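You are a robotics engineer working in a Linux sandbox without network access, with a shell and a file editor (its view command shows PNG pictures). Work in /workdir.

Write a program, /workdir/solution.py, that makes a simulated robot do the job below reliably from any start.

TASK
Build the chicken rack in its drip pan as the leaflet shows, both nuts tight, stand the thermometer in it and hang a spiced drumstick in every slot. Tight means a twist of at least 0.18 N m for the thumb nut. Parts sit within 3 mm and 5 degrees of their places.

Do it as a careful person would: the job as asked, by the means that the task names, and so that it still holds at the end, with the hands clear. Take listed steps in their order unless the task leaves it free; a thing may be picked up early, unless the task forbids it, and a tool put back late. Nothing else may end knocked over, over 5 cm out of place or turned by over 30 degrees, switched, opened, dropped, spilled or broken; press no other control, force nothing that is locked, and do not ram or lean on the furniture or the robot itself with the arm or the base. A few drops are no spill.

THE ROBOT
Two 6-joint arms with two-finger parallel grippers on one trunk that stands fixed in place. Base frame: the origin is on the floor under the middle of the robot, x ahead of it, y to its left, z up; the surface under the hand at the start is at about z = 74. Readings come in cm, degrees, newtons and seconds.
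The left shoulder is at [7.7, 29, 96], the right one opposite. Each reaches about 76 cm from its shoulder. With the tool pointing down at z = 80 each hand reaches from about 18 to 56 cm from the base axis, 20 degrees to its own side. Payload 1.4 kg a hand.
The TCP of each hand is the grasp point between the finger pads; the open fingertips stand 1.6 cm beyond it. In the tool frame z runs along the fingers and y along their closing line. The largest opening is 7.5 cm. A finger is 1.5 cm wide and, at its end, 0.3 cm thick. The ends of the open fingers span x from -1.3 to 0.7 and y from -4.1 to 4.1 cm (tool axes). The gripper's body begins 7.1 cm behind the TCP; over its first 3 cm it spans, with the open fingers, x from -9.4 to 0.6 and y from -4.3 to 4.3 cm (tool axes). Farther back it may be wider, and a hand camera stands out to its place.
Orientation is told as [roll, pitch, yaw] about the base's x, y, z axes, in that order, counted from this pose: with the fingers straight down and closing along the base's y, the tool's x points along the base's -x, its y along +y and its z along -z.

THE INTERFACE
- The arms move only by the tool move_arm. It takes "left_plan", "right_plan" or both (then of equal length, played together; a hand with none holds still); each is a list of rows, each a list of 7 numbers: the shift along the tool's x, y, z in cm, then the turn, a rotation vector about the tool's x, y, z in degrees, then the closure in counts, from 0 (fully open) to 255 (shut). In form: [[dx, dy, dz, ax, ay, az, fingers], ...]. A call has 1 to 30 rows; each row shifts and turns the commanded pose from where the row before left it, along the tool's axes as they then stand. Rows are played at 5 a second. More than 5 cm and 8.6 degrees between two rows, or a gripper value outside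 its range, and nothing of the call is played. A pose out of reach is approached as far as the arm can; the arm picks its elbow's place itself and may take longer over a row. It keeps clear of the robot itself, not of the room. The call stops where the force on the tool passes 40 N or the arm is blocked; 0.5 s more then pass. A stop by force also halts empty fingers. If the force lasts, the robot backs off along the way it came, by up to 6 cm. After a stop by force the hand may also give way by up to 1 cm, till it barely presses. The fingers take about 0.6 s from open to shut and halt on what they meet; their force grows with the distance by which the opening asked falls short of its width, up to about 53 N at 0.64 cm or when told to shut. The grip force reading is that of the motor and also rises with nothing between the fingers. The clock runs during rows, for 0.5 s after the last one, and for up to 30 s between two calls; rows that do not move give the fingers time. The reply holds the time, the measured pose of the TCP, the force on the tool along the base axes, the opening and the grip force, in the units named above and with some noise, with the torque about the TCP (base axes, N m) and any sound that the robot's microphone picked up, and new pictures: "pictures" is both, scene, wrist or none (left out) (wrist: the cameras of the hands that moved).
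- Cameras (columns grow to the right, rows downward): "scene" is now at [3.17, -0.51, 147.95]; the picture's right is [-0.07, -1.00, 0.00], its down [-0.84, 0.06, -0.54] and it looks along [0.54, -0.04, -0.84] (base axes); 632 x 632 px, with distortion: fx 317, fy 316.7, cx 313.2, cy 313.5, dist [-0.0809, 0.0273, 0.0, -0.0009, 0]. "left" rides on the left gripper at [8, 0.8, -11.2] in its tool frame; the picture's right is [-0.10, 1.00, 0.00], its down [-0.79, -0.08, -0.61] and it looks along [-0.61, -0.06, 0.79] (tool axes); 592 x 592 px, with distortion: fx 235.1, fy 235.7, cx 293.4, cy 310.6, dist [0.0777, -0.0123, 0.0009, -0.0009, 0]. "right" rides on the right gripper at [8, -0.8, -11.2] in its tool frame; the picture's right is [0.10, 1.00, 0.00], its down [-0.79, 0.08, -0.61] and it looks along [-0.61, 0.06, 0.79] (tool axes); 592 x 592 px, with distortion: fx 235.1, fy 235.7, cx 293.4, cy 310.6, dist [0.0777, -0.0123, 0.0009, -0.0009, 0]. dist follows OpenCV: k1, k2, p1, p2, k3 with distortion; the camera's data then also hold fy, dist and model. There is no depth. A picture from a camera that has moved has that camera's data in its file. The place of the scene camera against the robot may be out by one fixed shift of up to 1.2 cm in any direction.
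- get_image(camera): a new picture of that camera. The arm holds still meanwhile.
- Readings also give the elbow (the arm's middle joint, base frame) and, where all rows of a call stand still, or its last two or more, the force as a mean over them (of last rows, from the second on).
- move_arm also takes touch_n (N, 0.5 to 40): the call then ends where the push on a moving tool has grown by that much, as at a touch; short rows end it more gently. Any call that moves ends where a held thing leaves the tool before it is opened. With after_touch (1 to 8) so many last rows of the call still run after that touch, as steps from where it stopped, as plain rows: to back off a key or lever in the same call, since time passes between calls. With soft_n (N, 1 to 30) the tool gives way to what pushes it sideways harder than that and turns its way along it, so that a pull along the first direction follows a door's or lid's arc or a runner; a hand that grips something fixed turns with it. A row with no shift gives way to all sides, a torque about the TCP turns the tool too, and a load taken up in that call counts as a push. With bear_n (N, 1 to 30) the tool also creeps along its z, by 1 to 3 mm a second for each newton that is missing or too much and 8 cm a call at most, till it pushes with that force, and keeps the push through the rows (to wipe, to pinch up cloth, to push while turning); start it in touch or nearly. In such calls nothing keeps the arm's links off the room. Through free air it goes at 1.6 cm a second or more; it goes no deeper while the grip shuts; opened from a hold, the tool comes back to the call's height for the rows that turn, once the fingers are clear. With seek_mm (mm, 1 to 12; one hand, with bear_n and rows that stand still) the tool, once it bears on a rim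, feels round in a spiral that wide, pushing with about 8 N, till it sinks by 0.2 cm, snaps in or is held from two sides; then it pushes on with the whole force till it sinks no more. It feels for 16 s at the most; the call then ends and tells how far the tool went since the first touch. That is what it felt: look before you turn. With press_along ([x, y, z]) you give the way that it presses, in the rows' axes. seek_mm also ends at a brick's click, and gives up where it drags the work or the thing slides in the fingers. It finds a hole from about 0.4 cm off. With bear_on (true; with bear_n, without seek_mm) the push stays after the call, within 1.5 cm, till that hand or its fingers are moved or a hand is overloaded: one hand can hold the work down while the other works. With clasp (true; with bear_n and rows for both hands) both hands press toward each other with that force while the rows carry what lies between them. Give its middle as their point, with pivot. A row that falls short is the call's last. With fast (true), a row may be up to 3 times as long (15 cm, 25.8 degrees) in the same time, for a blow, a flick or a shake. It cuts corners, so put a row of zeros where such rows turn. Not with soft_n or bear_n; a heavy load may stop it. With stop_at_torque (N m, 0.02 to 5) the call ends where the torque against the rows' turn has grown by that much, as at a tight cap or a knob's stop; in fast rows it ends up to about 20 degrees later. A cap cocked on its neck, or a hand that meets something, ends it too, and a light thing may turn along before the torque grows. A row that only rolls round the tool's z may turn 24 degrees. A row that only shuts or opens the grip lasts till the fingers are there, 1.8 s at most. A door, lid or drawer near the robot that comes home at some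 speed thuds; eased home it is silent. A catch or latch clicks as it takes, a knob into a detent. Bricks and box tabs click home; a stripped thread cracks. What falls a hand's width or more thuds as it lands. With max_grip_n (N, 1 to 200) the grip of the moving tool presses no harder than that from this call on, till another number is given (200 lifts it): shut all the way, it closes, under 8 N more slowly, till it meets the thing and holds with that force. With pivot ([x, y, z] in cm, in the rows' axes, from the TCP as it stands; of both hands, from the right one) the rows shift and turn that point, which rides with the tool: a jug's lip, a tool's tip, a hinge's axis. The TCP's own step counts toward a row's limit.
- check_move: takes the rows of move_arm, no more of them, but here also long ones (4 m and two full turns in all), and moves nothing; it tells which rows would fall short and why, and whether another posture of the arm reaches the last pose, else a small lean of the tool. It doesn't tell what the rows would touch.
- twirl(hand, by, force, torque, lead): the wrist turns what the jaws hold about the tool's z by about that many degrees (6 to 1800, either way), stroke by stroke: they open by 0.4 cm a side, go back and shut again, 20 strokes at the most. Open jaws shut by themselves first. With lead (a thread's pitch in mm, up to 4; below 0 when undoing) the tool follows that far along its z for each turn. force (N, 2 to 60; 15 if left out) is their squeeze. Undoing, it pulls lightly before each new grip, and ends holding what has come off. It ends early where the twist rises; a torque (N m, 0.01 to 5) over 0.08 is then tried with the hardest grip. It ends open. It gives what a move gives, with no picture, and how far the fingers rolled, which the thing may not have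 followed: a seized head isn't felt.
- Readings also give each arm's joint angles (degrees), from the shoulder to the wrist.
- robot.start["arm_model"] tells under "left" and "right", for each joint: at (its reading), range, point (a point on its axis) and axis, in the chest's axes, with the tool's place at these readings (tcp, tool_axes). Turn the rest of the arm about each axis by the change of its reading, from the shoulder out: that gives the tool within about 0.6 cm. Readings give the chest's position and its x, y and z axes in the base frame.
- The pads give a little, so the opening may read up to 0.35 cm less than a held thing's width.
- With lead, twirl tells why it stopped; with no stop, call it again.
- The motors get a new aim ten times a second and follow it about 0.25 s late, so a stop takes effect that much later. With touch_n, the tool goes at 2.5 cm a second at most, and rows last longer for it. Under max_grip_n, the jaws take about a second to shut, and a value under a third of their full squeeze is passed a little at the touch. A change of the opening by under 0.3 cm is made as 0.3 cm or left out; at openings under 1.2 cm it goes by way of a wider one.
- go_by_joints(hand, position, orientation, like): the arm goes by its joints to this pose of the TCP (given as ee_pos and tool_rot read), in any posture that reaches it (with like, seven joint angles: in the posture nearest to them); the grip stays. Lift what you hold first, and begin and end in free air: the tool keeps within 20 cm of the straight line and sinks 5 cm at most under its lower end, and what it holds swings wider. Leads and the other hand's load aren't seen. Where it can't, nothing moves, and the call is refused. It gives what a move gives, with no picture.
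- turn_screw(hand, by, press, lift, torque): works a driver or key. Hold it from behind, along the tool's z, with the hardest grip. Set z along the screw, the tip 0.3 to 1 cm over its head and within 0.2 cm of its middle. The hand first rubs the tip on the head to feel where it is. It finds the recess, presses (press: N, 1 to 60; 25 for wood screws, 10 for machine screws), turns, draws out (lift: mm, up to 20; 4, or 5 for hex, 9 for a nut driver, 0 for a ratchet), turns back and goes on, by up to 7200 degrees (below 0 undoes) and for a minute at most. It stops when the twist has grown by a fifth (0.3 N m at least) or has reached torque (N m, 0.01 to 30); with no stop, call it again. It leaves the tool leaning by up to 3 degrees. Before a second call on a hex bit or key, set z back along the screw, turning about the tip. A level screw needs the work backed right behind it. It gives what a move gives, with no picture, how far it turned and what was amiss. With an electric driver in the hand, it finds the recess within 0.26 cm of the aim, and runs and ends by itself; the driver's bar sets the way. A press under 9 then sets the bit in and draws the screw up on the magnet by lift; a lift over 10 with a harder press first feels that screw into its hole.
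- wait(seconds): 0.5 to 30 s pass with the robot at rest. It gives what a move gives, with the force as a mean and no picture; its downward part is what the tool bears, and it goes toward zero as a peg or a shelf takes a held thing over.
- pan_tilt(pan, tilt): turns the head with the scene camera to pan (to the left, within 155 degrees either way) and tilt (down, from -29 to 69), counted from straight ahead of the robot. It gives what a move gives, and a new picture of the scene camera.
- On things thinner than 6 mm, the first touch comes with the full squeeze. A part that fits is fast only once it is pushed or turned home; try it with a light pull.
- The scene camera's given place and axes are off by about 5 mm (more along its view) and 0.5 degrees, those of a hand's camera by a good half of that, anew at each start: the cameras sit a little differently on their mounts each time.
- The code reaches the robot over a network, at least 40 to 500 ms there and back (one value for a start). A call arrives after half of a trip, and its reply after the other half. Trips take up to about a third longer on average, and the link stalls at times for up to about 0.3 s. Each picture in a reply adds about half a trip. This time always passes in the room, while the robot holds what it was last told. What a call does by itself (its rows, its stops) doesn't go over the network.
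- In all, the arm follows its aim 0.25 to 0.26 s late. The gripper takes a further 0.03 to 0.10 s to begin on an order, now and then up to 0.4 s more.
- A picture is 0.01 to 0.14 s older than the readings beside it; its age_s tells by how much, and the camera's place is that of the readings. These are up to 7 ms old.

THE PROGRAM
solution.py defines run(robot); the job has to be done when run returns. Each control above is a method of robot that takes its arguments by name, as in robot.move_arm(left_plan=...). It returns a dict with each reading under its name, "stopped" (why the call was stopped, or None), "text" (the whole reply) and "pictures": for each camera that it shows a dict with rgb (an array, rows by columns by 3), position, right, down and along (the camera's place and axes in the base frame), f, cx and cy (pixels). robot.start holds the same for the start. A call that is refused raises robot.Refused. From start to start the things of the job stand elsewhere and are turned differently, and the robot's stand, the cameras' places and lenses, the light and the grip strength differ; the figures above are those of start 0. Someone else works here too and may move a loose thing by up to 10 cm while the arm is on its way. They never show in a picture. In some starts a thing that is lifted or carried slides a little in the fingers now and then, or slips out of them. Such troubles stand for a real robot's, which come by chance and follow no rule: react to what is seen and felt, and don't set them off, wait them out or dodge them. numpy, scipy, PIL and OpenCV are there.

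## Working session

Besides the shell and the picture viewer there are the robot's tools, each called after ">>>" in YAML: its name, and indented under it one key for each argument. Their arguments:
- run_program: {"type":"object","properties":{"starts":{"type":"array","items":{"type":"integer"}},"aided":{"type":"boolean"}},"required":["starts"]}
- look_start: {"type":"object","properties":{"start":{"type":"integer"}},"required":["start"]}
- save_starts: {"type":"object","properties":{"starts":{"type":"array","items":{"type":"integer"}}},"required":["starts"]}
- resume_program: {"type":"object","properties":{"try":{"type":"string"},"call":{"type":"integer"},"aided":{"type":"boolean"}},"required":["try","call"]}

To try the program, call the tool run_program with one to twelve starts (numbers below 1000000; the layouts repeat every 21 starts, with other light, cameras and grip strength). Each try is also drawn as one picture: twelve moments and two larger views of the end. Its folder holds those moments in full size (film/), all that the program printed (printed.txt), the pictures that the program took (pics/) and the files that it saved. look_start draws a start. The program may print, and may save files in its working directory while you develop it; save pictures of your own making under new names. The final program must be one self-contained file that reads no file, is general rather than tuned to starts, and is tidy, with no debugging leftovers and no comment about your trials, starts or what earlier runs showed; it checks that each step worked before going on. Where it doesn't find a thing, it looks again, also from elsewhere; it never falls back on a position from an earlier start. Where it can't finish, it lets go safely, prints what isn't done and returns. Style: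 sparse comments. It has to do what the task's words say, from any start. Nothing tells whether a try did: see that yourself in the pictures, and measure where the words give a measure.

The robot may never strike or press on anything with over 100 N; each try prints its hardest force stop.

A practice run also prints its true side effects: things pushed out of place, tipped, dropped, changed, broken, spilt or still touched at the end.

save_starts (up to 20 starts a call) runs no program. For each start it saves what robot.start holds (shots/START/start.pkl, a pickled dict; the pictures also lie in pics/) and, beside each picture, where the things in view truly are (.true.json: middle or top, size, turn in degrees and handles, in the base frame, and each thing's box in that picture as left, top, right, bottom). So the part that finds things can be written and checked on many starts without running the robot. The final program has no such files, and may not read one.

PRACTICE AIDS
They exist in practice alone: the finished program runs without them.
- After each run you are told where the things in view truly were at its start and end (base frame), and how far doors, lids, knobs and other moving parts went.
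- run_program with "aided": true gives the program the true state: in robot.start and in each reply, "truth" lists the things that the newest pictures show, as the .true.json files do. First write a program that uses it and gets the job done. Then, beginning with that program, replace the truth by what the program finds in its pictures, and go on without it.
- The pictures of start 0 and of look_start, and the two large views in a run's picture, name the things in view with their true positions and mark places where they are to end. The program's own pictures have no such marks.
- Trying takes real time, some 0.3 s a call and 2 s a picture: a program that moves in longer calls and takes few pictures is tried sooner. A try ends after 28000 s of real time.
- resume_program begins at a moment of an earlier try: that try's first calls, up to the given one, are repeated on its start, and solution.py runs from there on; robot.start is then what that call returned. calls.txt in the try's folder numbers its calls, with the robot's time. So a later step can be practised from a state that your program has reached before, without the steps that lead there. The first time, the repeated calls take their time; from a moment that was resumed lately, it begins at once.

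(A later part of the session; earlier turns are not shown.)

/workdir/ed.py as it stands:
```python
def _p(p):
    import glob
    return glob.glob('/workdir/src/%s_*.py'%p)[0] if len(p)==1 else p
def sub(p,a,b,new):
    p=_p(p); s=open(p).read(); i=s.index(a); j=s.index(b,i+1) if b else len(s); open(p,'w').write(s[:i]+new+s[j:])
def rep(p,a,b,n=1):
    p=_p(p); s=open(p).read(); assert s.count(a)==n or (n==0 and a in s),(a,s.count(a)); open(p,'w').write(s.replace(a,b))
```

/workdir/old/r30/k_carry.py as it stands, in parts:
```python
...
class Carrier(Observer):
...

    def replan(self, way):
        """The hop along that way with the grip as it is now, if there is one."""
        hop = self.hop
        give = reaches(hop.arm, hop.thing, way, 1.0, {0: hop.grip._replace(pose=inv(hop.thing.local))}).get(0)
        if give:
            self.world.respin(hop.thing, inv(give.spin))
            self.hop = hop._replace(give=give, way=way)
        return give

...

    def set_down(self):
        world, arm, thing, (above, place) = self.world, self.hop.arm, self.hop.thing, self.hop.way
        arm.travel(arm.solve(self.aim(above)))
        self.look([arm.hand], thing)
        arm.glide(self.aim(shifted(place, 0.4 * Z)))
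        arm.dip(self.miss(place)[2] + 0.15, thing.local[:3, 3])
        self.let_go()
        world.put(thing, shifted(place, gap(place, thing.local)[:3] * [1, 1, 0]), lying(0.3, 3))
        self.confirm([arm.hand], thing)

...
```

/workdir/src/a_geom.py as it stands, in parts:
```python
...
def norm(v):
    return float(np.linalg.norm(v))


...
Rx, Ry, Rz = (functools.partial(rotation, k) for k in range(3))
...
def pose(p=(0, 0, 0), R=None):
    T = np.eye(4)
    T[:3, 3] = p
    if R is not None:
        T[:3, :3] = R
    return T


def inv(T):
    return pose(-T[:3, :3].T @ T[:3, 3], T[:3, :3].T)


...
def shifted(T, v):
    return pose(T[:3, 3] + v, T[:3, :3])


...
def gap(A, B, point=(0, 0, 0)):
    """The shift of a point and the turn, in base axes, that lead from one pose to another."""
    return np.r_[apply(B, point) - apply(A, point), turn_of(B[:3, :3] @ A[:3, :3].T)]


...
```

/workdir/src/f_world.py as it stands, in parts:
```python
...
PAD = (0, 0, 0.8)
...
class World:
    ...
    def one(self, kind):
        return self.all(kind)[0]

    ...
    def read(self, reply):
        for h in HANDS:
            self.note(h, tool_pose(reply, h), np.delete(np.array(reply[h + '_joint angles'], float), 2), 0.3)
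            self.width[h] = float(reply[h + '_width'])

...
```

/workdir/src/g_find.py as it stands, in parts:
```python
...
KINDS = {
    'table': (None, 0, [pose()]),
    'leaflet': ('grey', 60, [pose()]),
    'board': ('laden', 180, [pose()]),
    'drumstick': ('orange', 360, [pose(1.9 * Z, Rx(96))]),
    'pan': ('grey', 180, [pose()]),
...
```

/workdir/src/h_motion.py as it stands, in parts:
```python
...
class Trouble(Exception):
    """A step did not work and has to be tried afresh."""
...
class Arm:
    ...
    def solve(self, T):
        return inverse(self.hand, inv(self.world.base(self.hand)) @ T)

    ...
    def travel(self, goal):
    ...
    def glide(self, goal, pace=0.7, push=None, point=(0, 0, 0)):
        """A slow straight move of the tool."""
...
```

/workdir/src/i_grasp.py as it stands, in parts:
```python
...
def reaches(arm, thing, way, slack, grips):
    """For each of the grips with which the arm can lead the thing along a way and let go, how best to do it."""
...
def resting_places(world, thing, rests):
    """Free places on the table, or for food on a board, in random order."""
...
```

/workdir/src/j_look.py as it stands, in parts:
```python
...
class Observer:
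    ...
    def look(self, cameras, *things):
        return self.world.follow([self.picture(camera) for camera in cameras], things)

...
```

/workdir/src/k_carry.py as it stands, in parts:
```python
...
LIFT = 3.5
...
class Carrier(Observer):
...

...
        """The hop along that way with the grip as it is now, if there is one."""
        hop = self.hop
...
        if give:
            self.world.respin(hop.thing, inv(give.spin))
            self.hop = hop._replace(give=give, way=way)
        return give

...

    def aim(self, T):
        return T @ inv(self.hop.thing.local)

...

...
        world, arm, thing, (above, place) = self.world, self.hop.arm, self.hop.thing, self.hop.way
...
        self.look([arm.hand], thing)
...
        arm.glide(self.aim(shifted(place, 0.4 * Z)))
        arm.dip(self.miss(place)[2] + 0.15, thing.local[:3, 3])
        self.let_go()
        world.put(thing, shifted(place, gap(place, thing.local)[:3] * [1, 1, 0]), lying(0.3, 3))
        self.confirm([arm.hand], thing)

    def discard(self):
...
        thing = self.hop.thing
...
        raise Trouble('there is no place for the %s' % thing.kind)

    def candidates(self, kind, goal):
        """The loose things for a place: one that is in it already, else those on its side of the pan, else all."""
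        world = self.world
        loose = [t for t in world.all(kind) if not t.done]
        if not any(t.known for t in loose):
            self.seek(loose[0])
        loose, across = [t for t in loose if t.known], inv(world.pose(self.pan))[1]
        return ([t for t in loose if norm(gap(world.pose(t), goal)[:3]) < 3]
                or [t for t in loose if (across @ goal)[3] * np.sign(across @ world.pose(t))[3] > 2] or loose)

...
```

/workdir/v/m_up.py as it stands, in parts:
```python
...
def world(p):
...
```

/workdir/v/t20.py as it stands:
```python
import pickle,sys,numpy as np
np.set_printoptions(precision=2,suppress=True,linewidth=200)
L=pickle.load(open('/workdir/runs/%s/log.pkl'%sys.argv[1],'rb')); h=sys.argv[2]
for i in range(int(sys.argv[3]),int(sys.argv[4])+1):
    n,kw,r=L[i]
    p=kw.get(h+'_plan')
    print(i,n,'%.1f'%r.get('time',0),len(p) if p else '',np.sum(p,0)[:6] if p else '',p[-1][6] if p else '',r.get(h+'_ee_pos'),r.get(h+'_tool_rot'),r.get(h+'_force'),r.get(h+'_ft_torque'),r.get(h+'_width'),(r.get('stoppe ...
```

```bash
cd /workdir
grep -n "extent" src/*.py | head -4; python - <<'E'
exec(open('ed.py').read())
rep('k','''    def replan(self, way):
        """The hop along that way with the grip as it is now, if there is one."""
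        hop = self.hop
        give = reaches(hop.arm, hop.thing, way, 1.0, {0: hop.grip._replace(pose=inv(hop.thing.local))}).get(0)
''','''    def replan(self, way, swing=np.eye(4)):
        """The hop along that way with the grip as it is now, if there is one."""
        hop = self.hop
        grips = {0: hop.grip._replace(pose=inv(swing @ hop.thing.local))}
        give = (reaches(hop.arm, hop.thing, way, 1.0, grips) or reaches(hop.arm, hop.thing, way, 2.2, grips)).get(0)
''')
rep('k','''    def set_down(self):
        world, arm, thing, (above, place) = self.world, self.hop.arm, self.hop.thing, self.hop.way
        arm.travel(arm.solve(self.aim(above)))
        self.look([arm.hand], thing)
        arm.glide(self.aim(shifted(place, 0.4 * Z)))
''','''    def set_down(self, swing=np.eye(4)):
        world, arm, thing, (above, place) = self.world, self.hop.arm, self.hop.thing, self.hop.way
        arm.travel(arm.solve(self.aim(above) @ inv(swing)))
        planned = swing @ thing.local
        self.look([arm.hand], thing)
        if self.slid(planned) and not self.replan(self.hop.way):
            thing.local = planned
        arm.glide(self.aim(shifted(place, 0.4 * Z)))
''')
sub('k','    def discard(self):','    def candidates(','''    def discard(self):
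        """Sets down what is in the hand at any free place; if need be, it swings level between the fingers as it lands."""
        thing = self.hop.thing
        here, rests = self.world.pose(thing), KINDS[thing.kind][2]
        places = [T for some in (rests[:1], rests) for T in sorted(
            itertools.islice(resting_places(self.world, thing, some), 100), key=lambda T: norm(gap(here, T)[:3]))]
        for lean, T in itertools.product((0, 20, -20, 40, -40, 60, -60), places):
            swing = pose(PAD, Ry(lean)) @ pose(-PAD)
            if self.replan([shifted(T, (LIFT + thing.shape.extent * abs(swing[0, 2])) * Z), T], swing):
                return self.set_down(swing)
        raise Trouble('there is no place for the %s' % thing.kind)

''')
rep('k','''    def aim(self, T):
''','''    def slid(self, before):
        return norm(gap(before, self.hop.thing.local) / np.repeat([1, 12], 3)) > 0.6

    def aim(self, T):
''')
E
sed -n '/def discard/,/def candidates/p' src/k_carry.py | tail -4; grep -n "^PAD" src/*.py; v/lg 033_start9 578 708 170 | grep -v settle | grep -v "^ *[0-9]* see .* 0.0[0-9]/0.[0-9]"
```

```text
src/b_shape.py:18:        self.extent, self.low, self.high = 0.0, np.zeros(3), np.zeros(3)
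src/b_shape.py:29:        self.extent = max(self.extent, np.linalg.norm(points, axis=1).max())
src/f_world.py:274:        T, sd = pose(self.pose(thing)[:3, 3]), lying(1, min(40 / thing.shape.extent, 12)) * [1, 1, 0, 0, 0, 1]
src/g_find.py:96:        self.step, self.turn = 1.0 if thing.shape.extent > 17 else 0.6, min(20, 90 / thing.shape.extent)
                return self.set_down(swing)
        raise Trouble('there is no place for the %s' % thing.kind)

    def candidates(self, kind, goal):
src/f_world.py:16:PAD = (0, 0, 0.8)
 578 STEP the thermometer 1118.1 745.8
 578 DETOUR block 2s right w 5.0 6.6 at [65. -47. 79.] q [-17. 66. 55. 21. 79. -13.] to [45. -40. 79.] q [-8. 29. 126. -8. 112. 28.] cost 0.5 0.6 -7.4
 584 see r 0.10 | bl 0.52 0.70/12.1
 587 TROUBLE the block is not where it was ['fit_thermometer2468', 'bring2074', 'take2007', 'confirm1738']
 592 see r 0.18 d
 595 see r 0.12 d8898
 599 see r 0.14 d
 601 see s d9999999967
 601 find block 15s 0.37(65,-47) 0.09(60,-45) 0.07(61,-59)
 605 see r 0.08 | bl 0.61 0.05/1.3
 608 STEP the thermometer 1216.9 1128.7
 608 DETOUR block 3s right w 5.0 6.6 at [65. -46. 78.] q [-18. 59. 82. -14. 75. -11.] to [42. -49. 78.] q [-42. 49. 92. 49. 35. -102.] cost 0.9 0.9 -6.5
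 617 jaws (0, 200) 4.94 59.1
 628 see r 0.08 | bl 0.58 0.26/3.8
 628 DETOUR thermometer 8s right w 0.34 1.9 at [73. -48. 76.] q [-10. 81. 49. -12. 100. -52.] to [49. -48. 76.] q [-11. 68. 56. 69. 135. 107.] cost 3.7 1.6 11.2
 638 jaws (0, 30) 0.34 33.0
 640 see r 0.08 | th 0.76 0.04/1.9 [-0.05 0.11 -0.02]
 650 see r 0.21 | th 0.98 0.28/1.0 [0.01 -0.14 -0.04]
 650 PLAN thermometer 2s right w 3.6 5.2 at [46. -55. 77.] q [-39. 67. 55. 62. 81. 73.] to [46. -6. 92.] q [14. 26. 126. -43. 33. -15.] cost 0.8 1.9 2.6
 654 see r 0.13 | th 0.95 0.14/0.2 [0.06 0.02 -0.04]
 660 jaws (0, 30) 3.48 27.8
 672 over [-0.04 0.08 -0.13 0.14 0.15 0.05]
 675 down [-0.02 0.02 -0.41 -0.3 0.66 0.15] [0.2 0.2 0.2] [0.13 0.03 1.]
 677 seen [-0.02 0.05 -0.52 0.15 0.66 0.19]
 678 down [0.04 0.08 5.02 -0.05 -0.1 0.09] [0.1 -0.8 1.1]
 679 down [-0.03 0.09 3.04 0.22 0.17 0.03] [0.2 0.5 0.2]
 680 down [-0.03 0.03 1.51 -0.03 -0.13 0.07] [-0.9 0.9 0.7]
 681 down [-0.04 0.06 0.1 0.1 0.12 0.05] [-0.5 0.3 0.9]
 686 left [0.01 -0.01 0.13]
 686 STEP putting back the block 1359.1 1336.6
 686 PLAN block 0s right w 5.0 6.6 at [42. -48. 79.] q [-23. 27. 131. -16. 98. 9.] to [65. -47. 79.] q [-17. 67. 55. 21. 79. -13.] cost 0.6 0.6 1.2
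 697 jaws (0, 200) 4.94 58.8
 702 see r 0.12 | bl 0.60 0.84/16.3
 708 see r 0.07 | bl 0.52 0.13/0.1
 708 STEP drumstick 1 1402.9 1367.7
 708 PLAN drumstick 2s right w 2.25 3.9 at [47. -31. 77.] q [-12. 52. 86. 46. 75. 78.] to [55. -9. 91.] q [20. 31. 124. -54. 80. -1.] cost 0.9 1.2 2.2
```

```bash
cd /workdir; v/lg 033_start9 823 965 200 | grep -vE "see [lrs] [0-9.]* *d?[0-9]*$"; tail -30 runs/033_start9/printed.txt | cut -c1-250
```

```text
 823 see r 0.07 | pa 0.82 0.01/0.0 | dr 0.92 0.09/0.1 [-0. -0.03 0.14]
 823 hung [-0.03 0.09 0.05 0.04 0.03 0.] [-0. 0.02 0.]
 823 STEP drumstick 5 1604.2 1367.7
 823 DETOUR drumstick 3s right w 1.25 4.8 at [68. -30. 77.] q [-6. 73. 49. 24. 53. -56.] to [54. -25. 77.] q [-2. 46. 103. -1. 54. -41.] cost 3.1 0.8 8.5
 828 see r 0.08 | dr 0.96 0.00/0.0 [-0.1 -0.09 0.01]
 830 see r 0.10 | dr 1.00 0.00/0.0 [-0.1 -0.1 0.01]
 832 see r 0.11 | dr 0.97 0.00/0.0 [-0.1 -0.1 0.01]
 833 jaws (0, 18) 1.87 13.8
 835 see r 0.05 | dr -1.00 0.01/0.0 [-0.87 0.71 2.62]
 836 TEXT ['stopped in row 1 (right hand): the held thing left the tool; the commanded pose is now the measured one']
 836 TROUBLE stopped in row 1 (right hand): the held thing left the tool; the commanded pose is now the measured one ['hang_drumstick2483', 'bring2081', 'set_down2038', 'travel1518', 'follow1509', 'pl
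 853 find drumstick 23s 0.40(70,-35) 0.20(59,-17) 0.20(65,-34) 0.11(63,-17)
 856 see r 0.10 | dr 0.36 0.00/0.0 [-0.14 -0.14 0.07]
 858 see r 0.16 | dr 0.21 0.00/0.0 [3.85 2.5 0.07]
 860 see r 0.05 | dr 0.16 0.00/0.0 [0.85 1.81 1.31]
 871 find drumstick 13s 0.75(74,-33) 0.63(78,-30) 0.30(70,-35)
 874 see r 0.18 | dr 0.53 0.17/0.1 [-0.23 0.03 0.07]
 876 see r 0.06 | dr 0.21 0.00/0.0 [4.01 2.42 0.07]
 878 see r 0.11 | dr 0.49 0.47/2.1 [1.28 2.42 2.31]
 890 find drumstick 14s 0.84(74,-33) 0.72(78,-30) 0.27(70,-35)
 893 see r 0.10 | dr 0.26 0.00/0.0 [-0.22 -0.15 0.07]
 895 see r 0.13 | dr 0.30 0.00/0.0 [3.94 3.02 0.07]
 897 see r 0.12 | dr 0.10 0.00/0.0 [1.71 1.12 0.07]
 907 find drumstick 0s 
 917 find drumstick 1s 
 928 find drumstick 1s 
 938 find drumstick 1s 0.40(55,10)
 940 see l 0.02 | dr 0.57 0.23/3.9 [-1.1 -3.72 1.8]
 942 see l 0.08 | dr 0.26 0.00/0.0 [-1.1 -3.72 1.8]
 953 find drumstick 1s 0.06(65,18)
 962 find drumstick 0s 
 962 TROUBLE the drumstick cannot be found ['<lambda>2567', 'recover2125', 'seek1877']
 962 STEP drumstick 5 1876.2 2001.5
 962 PLAN drumstick 3s left w 2.25 3.9 at [56. 19. 77.] q [-5. 72. 58. 56. 50. 83.] to [36. -9. 91.] q [63. 26. 101. 15. 133. 42.] cost 1.2 1.1 2.3
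                             ~~~~~^^^^
IndexError: index -1 is out of bounds for axis 0 with size 0

open: 1
```

```bash
cd /workdir; sed -i 's/^PAD = (0, 0, 0.8)/PAD = 0.8 * Z/' src/f_world.py; v/py v/show.py 033_start9 375 584 587 605 628 702 708 832 835 856 874 893 895
```

```text
(no output)
```

View /workdir/v/a.png

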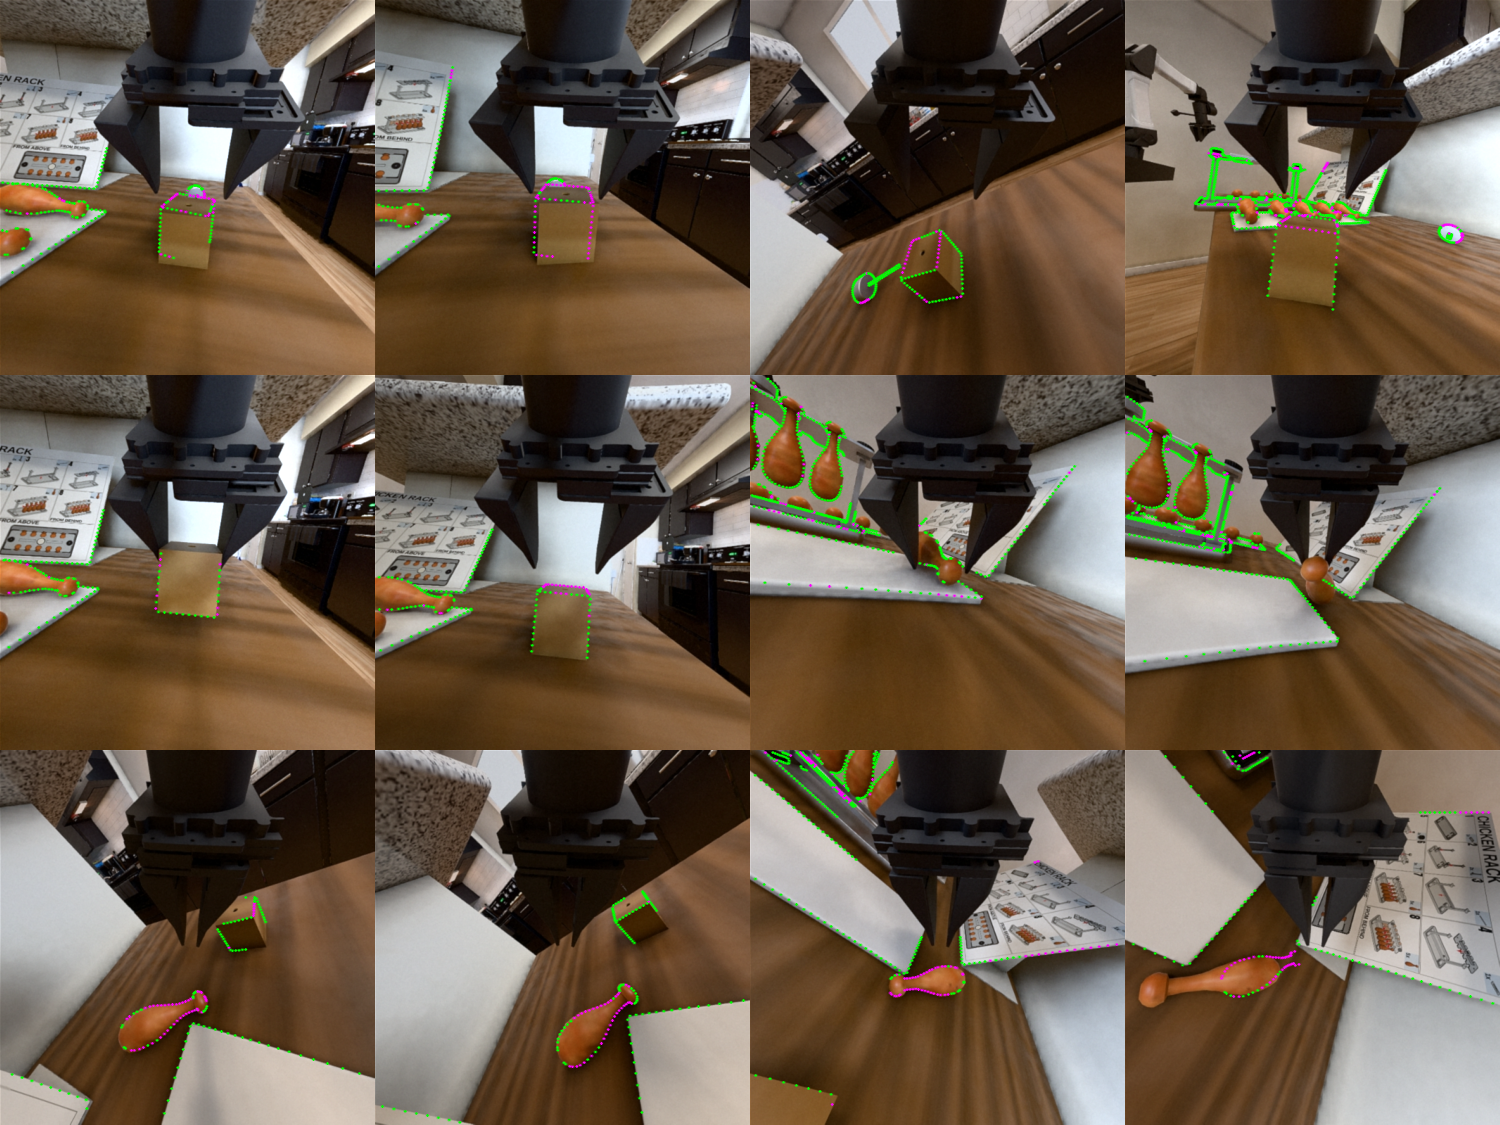

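```bash
cd /workdir
v/py v/t20.py 033_start9 right 832 840 | cut -c1-200; cat src/e_vision.py
```

```text
832 get_image 0.0    None None None None None 
833 move_arm 1624.8 1 [0. 0. 0. 0. 0. 0.] 255 [68.39, -28.83, 76.3] [-13.3, -46.3, 64.9] [-2.4, 0.3, 0.0] [-0.02, -0.02, -0.04] 1.87 
834 move_arm 1627.2 9 [-5.96 -2.41 -4.69  2.19 -2.83 -2.61] 255 [68.54, -28.9, 79.94] [-13.9, -46.4, 65.3] [0.5, 0.3, -1.5] [-0.05, 0.02, -0.02] 1.66 
835 get_image 0.0    None None None None None 
836 move_arm 1628.1 18 [ 4.01 14.5  -3.66 -2.73  2.24 14.64] 255 [68.96, -28.9, 80.76] [-15.3, -46.8, 66.3] [0.3, -0.9, -1.1] [-0.02, 0.01, 0.0] 0.0 stopped in row 
837 move_arm 1629.1 2 [0. 0. 0. 0. 0. 0.] 255 [68.91, -28.96, 80.69] [-15.2, -46.7, 66.2] [-1.0, -0.5, 0.5] [0.02, -0.01, 0.04] 0.0 
838 move_arm 1630.2 1 [0. 0. 0. 0. 0. 0.] 214 [68.91, -28.93, 80.69] [-15.2, -46.7, 66.2] [-0.3, -1.1, -0.4] [0.01, 0.0, -0.01] 1.2 
839 go_by_joints 1631.0    [68.91, -28.97, 80.69] [-15.2, -46.7, 66.2] [0.4, 0.1, 0.7] [-0.02, 0.01, -0.01] 1.2 
840 move_arm 1633.2 8 [-4.32 -1.52 -3.43  1.44 -1.24 -1.31] 214 [68.91, -28.91, 83.79] [-15.5, -46.8, 66.5] [-0.3, -0.3, -0.5] [0.02, 0.01, 0.03] 1.2 

# ---------------------------------------------------------------- pictures

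def camera_pose(picture):
    u, _, vt = np.linalg.svd(np.c_[picture['right'], picture['down'], picture['along']])
    return pose(picture['position'], u @ vt)


def ramp(v, low, high):
    return np.clip((v - low) / (high - low), 0, 1)


class View:
    def __init__(self, camera, picture):
        self.camera = camera
        self.told = camera_pose(picture)
        self.f = np.array([picture['f'], picture.get('fy', picture['f'])])
        self.centre = np.array([picture['cx'], picture['cy']])
        self.dist = np.asarray(picture.get('dist', np.zeros(5)), float)
        rgb = np.asarray(picture['rgb'], np.float32)
        self.size = np.array(rgb.shape[1::-1])
        few = rgb[::4, ::4].reshape(-1, 3)
        pale = few[few.min(1) >= np.percentile(few.min(1), 88)]
        white = np.median(pale, axis=0) + 1
        self.rgb = cv2.GaussianBlur(rgb * (white.mean() / white) * min(200 / white.mean(), 1.8), (0, 0), 0.7)
        self.maps = {}
        self.readings = None

    def project(self, P):
        """From the camera's frame to pixels."""
        k1, k2, p1, p2 = self.dist[:4]
        z = np.maximum(P[..., 2], 0.5)
        x, y = np.clip(P[..., 0] / z, -1.6, 1.6), np.clip(P[..., 1] / z, -1.6, 1.6)
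        r = x * x + y * y
        g = 1 + r * (k1 + r * k2) + 2 * (p1 * y + p2 * x)
        return np.stack([x * g + p2 * r, y * g + p1 * r], -1) * self.f + self.centre

    def slope(self, P):
        """Pixels, and how they follow each point's shift."""
        uv = self.project(P)
        return uv, np.stack([self.project(P + 1e-3 * e) - uv for e in (X, Y, Z)], -1) * 1e3

    def inside(self, P, margin=3):
        uv = self.project(P)
        return (P[..., 2] > 2) & (uv >= margin).all(-1) & (uv < self.size - 1 - margin).all(-1)

    def at(self, image, uv):
        ij = np.clip((uv + 0.5).astype(int), 0, self.size - 1)
        return image[ij[..., 1], ij[..., 0]]

    def colour(self, name):
        """How far each pixel has that colour, from 0 to 1."""
        if name not in self.maps:
            r, g, b = np.log(self.rgb + 12).transpose(2, 0, 1)
            light = self.rgb.mean(2)
            warmth, yellow = r - b, cv2.GaussianBlur(self.rgb @ np.float32([-0.3, 1.3, -1]), (0, 0), 1)
            wood = np.dstack([warmth, yellow, np.ones_like(g)]) * ((warmth > 0.3) & (r - g < 0.42))[..., None]
            around = cv2.GaussianBlur(wood[::4, ::4] + np.float32([6e-4, 2e-2, 1e-3]), (0, 0), 9)
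            around = cv2.resize(around[..., :2] / around[..., 2:], tuple(self.size))
            plain = ramp(warmth / around[..., 0], 0.72, 0.35)
            self.maps.update(grey=plain * ramp(light, 35, 70), black=plain * ramp(light, 140, 70),
                             orange=ramp(r - g, 0.33, 0.45) * ramp(self.rgb[..., 0], 85, 130),
                             pine=ramp(yellow / np.maximum(around[..., 1], 14), 1.1, 1.7))
            self.maps['laden'] = np.maximum(ramp(self.rgb[..., 0], 90, 135), self.maps['orange'])
        return self.maps[name]

    def edge_field(self, blur):
        """Per pixel: the doubled direction of edges, and the ways in which light and redness grow."""
        if 'edges' not in self.maps:
            def soft(image, floor):
                g = np.dstack([cv2.Sobel(image, -1, 1, 0), cv2.Sobel(image, -1, 0, 1)]) / 8
                size = np.hypot(g[..., 0], g[..., 1])
                return g / (cv2.dilate(size, np.ones((3, 3))) + floor)[..., None]
            logs = np.log(self.rgb + 20)
            light = soft(logs @ np.float32([0.2, 0.3, 0.5]), 0.06)
            red = soft(cv2.GaussianBlur(logs[..., 0] - logs[..., 1], (0, 0), 0.8), 0.04)
            x, y = light[..., 0], light[..., 1]
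            self.maps['edges'] = np.dstack([x * x - y * y, 2 * x * y, light * np.hypot(x, y)[..., None], red])
        if blur not in self.maps:
            self.maps[blur] = cv2.GaussianBlur(self.maps['edges'], (0, 0), blur) * max(1.0, 0.9 * blur)
        return self.maps[blur]

    def find_edges(self, uv, normal, look, reach):
        """The likeliest edge along each outward normal: its offset in pixels, and how clear it is."""
        far = math.ceil(reach.max()) + 1.5
        s = np.arange(-far, far + 0.1, 0.5)
        line = uv[:, None] + s[:, None] * normal[:, None]
        along = (normal[:, ::-1] * [1.3, -1.3])[:, None]
        profile = sum(cv2.remap(self.rgb, (line + k * along).astype(np.float32), None, cv2.INTER_LINEAR,
                                borderMode=cv2.BORDER_REPLICATE) for k in (-1, 0, 1)) / 3
        step = profile[:, 2:] - profile[:, :-2]
        logs = np.log(profile + 12)
        ratio = logs[:, 2:] - logs[:, :-2]
        size, level = np.linalg.norm(step, axis=2) / 1.73, profile[:, 1:-1].mean(2)
        lighter, look, s = step.sum(2) > 0, look[:, None], s[2:-2]
        suits = np.select([look == DARK, look == BRIGHT, look == ORANGE, look == METAL],
                          [lighter * (0.15 + 0.85 * ramp(level - 2 * size, 110, 50)), ~lighter,
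                           ramp(ratio[..., 1] - ratio[..., 0], 0.005, 0.04),
                           0.25 + 0.75 * ramp(ratio[..., 0] - ratio[..., 2], -0.03, 0.03)], 1.0)
        clear = (suits * size / (level + 60))[:, 1:-1] / 0.03
        peak = (size[:, 1:-1] >= size[:, 2:]) & (size[:, 1:-1] > size[:, :-2]) & (abs(s) <= reach[:, None])
        score = peak * clear ** 2 / (1 + clear) ** 1.5 * np.exp(-(s / reach[:, None]) ** 2)
        i, rows = score.argmax(1), np.arange(len(uv))
        a, b, c = size[rows, i], size[rows, i + 1], size[rows, i + 2]
        offset = s[i] + 0.25 * np.clip((a - c) / (a - 2 * b + c - 1e-6), -1, 1)
        return offset, peak[rows, i] * ramp(clear[rows, i], 0.25, 1.2)


def field_weights(normal, look):
    """What to multiply the edge field with, for edges of that look and outward normal."""
    x, y = normal.T
    light = np.select([look == DARK, look == BRIGHT, look == METAL], [0.7, -0.7, -0.3])[:, None]
    red = -1.0 * (look == ORANGE)[:, None]
    return np.c_[np.c_[x * x - y * y, 2 * x * y] * (1 - abs(light) - abs(red)), normal * light, normal * red]
```

```bash
cd /workdir; for d in runs/0{29,30,32,33}_start*; do awk -v d=${d#runs/} '/(DETOUR|PLAN) (drumstick|thermometer)/ {p=($7==1.25||$7==0.34); if(p) s=d" "$1" "$3" open "$8" at "$10$11$12; n=0} p&&/jaws/ {s=s" W "$5; n=1; next} p&&n==1&&/ see /{k=index($0,"|"); print s,substr($0,k); p=0}' $d/dbg.txt; done | sed -E 's/ +/ /g' | awk '{for(i=1;i<=NF;i++) if($i=="W") w=$(i+1); n++; if ($3=="drumstick" && w<1.3 && $5<3) ok++; else print} END{print n,ok}' | cut -c1-130; grep -n "^SHANK\|SHANK =\|KNOB," src/c_parts.py
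```

```text
029_start0 1098 drumstick open 2.9 at [65.18.77.] W 1.45 | dr 0.87 moved 0.00/0.5 [ 0.16 -0.22 0.17]
029_start10 707 thermometer open 1.9 at [74.-32. W 0.35 | th -1.00 moved 0.00/0.0 [-0. -0.44 -0.04]
029_start10 893 drumstick open 5.8 at [69.-25. W 2.1 | dr 0.52 moved 0.09/1.7 [-0.7 -1.39 2.77]
029_start10 1021 drumstick open 2.9 at [63.21.77.] W 1.45 | dr 1.00 moved 0.02/0.1 [ 0.19 -0.1 0.18]
029_start10 1076 drumstick open 4.8 at [70.21.77.] W 1.98 | dr -1.00 moved 0.00/0.0 [ 0.7 0.39 -0.07]
030_start13 819 drumstick open 2.9 at [63.23.77.] W 1.46 | dr 0.95 moved 0.01/0.5 [0.07 0.09 0.11]
030_start15 536 thermometer open 1.9 at [66.-33. W 0.32 | th 0.97 moved 0.06/0.6 [0.13 0.07 0.1 ]
030_start15 906 drumstick open 2.9 at [61.18.77.] W 1.55 | dr 0.95 moved 0.01/0.2 [0.03 0.08 0.08]
030_start17 754 drumstick open 2.9 at [65.-25. W 1.36 | dr 0.75 moved 0.07/6.2 [0.14 0.33 0.33]
030_start17 902 drumstick open 2.9 at [64.17.77.] W 1.46 | dr 0.79 moved 0.02/1.1 [-0.28 0.2 -0.07]
030_start22 756 drumstick open 2.9 at [64.-27. W 1.4 | dr 0.84 moved 0.01/0.2 [-0.1 0.01 0.1 ]
030_start22 907 drumstick open 2.9 at [65.19.77.] W 1.47 | dr 1.00 moved 0.04/0.5 [0.03 0.1 0.15]
030_start26 744 drumstick open 2.9 at [63.-27. W 1.44 | dr 0.87 moved 0.01/0.8 [ 0. 0.04 -0.02]
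030_start3 999 drumstick open 2.9 at [60.16.77.] W 1.44 | dr 0.84 moved 0.05/0.9 [-0.27 0.17 0.01]
030_start31 616 thermometer open 1.9 at [72.-38. W 0.32 | th 0.91 moved 0.93/16.8 [0.21 0.24 0.08]
030_start31 756 drumstick open 2.9 at [63.-24. W 1.45 | dr 0.93 moved 0.06/0.6 [0.19 0.18 0.15]
030_start31 800 drumstick open 5.8 at [69.-24. W 2.11 | dr -1.00 moved 0.01/0.0 [-1.05 -1.04 1.07]
030_start32 882 drumstick open 2.9 at [61.20.77.] W 1.46 | dr 0.85 moved 0.01/0.6 [-0.02 0.11 0.16]
033_start20 817 drumstick open 2.9 at [58.17.77.] W 1.52 | dr 0.95 moved 0.01/0.1 [ 0.15 -0.04 0.08]
033_start20 862 drumstick open 2.9 at [65.17.77.] W 1.48 | dr 0.93 moved 0.02/0.5 [ 0.28 -0.2 0.22]
033_start25 945 drumstick open 2.9 at [20.18.77.] W 1.67 | dr 0.75 moved 0.60/12.1 [0.2 0.02 0.69]
033_start26 856 drumstick open 2.9 at [64.20.77.] W 1.37 | dr 0.85 moved 0.04/0.4 [-0.08 0. 0.14]
033_start3 850 drumstick open 2.9 at [60.16.77.] W 1.56 | dr 0.83 moved 0.02/0.9 [-0.02 0.07 0.18]
033_start31 657 thermometer open 1.9 at [75.-34. W 0.34 | th 0.91 moved 0.05/0.3 [0.27 0.19 0.02]
033_start31 835 drumstick open 5.8 at [69.-24. W 2.11 | dr -1.00 moved 0.01/0.0 [-1.24 -0.67 0.65]
033_start31 998 drumstick open 2.1 at [70.22.77.] W 1.48 | dr 0.90 moved 0.02/0.2 [-0.12 0.1 0.14]
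033_start9 628 thermometer open 1.9 at [73.-48. W 0.34 | th 0.76 moved 0.04/1.9 [-0.05 0.11 -0.02]
033_start9 823 drumstick open 4.8 at [68.-30. W 1.87 | dr -1.00 moved 0.01/0.0 [-0.87 0.71 2.62]
033_start9 1053 drumstick open 2.9 at [62.17.77.] W 1.56 | dr 0.85 moved 0.05/0.7 [0.03 0.08 0.08]
033_start9 1100 drumstick open 5.8 at [69.17.77.] W 1.2 | dr -1.00 moved 0.01/0.0 [-0.38 0.46 0.23]
36 6
17:SHANK = 2.9awk: fatal: cannot open file `runs/032_start9/dbg.txt' for reading: No such file or directory
```

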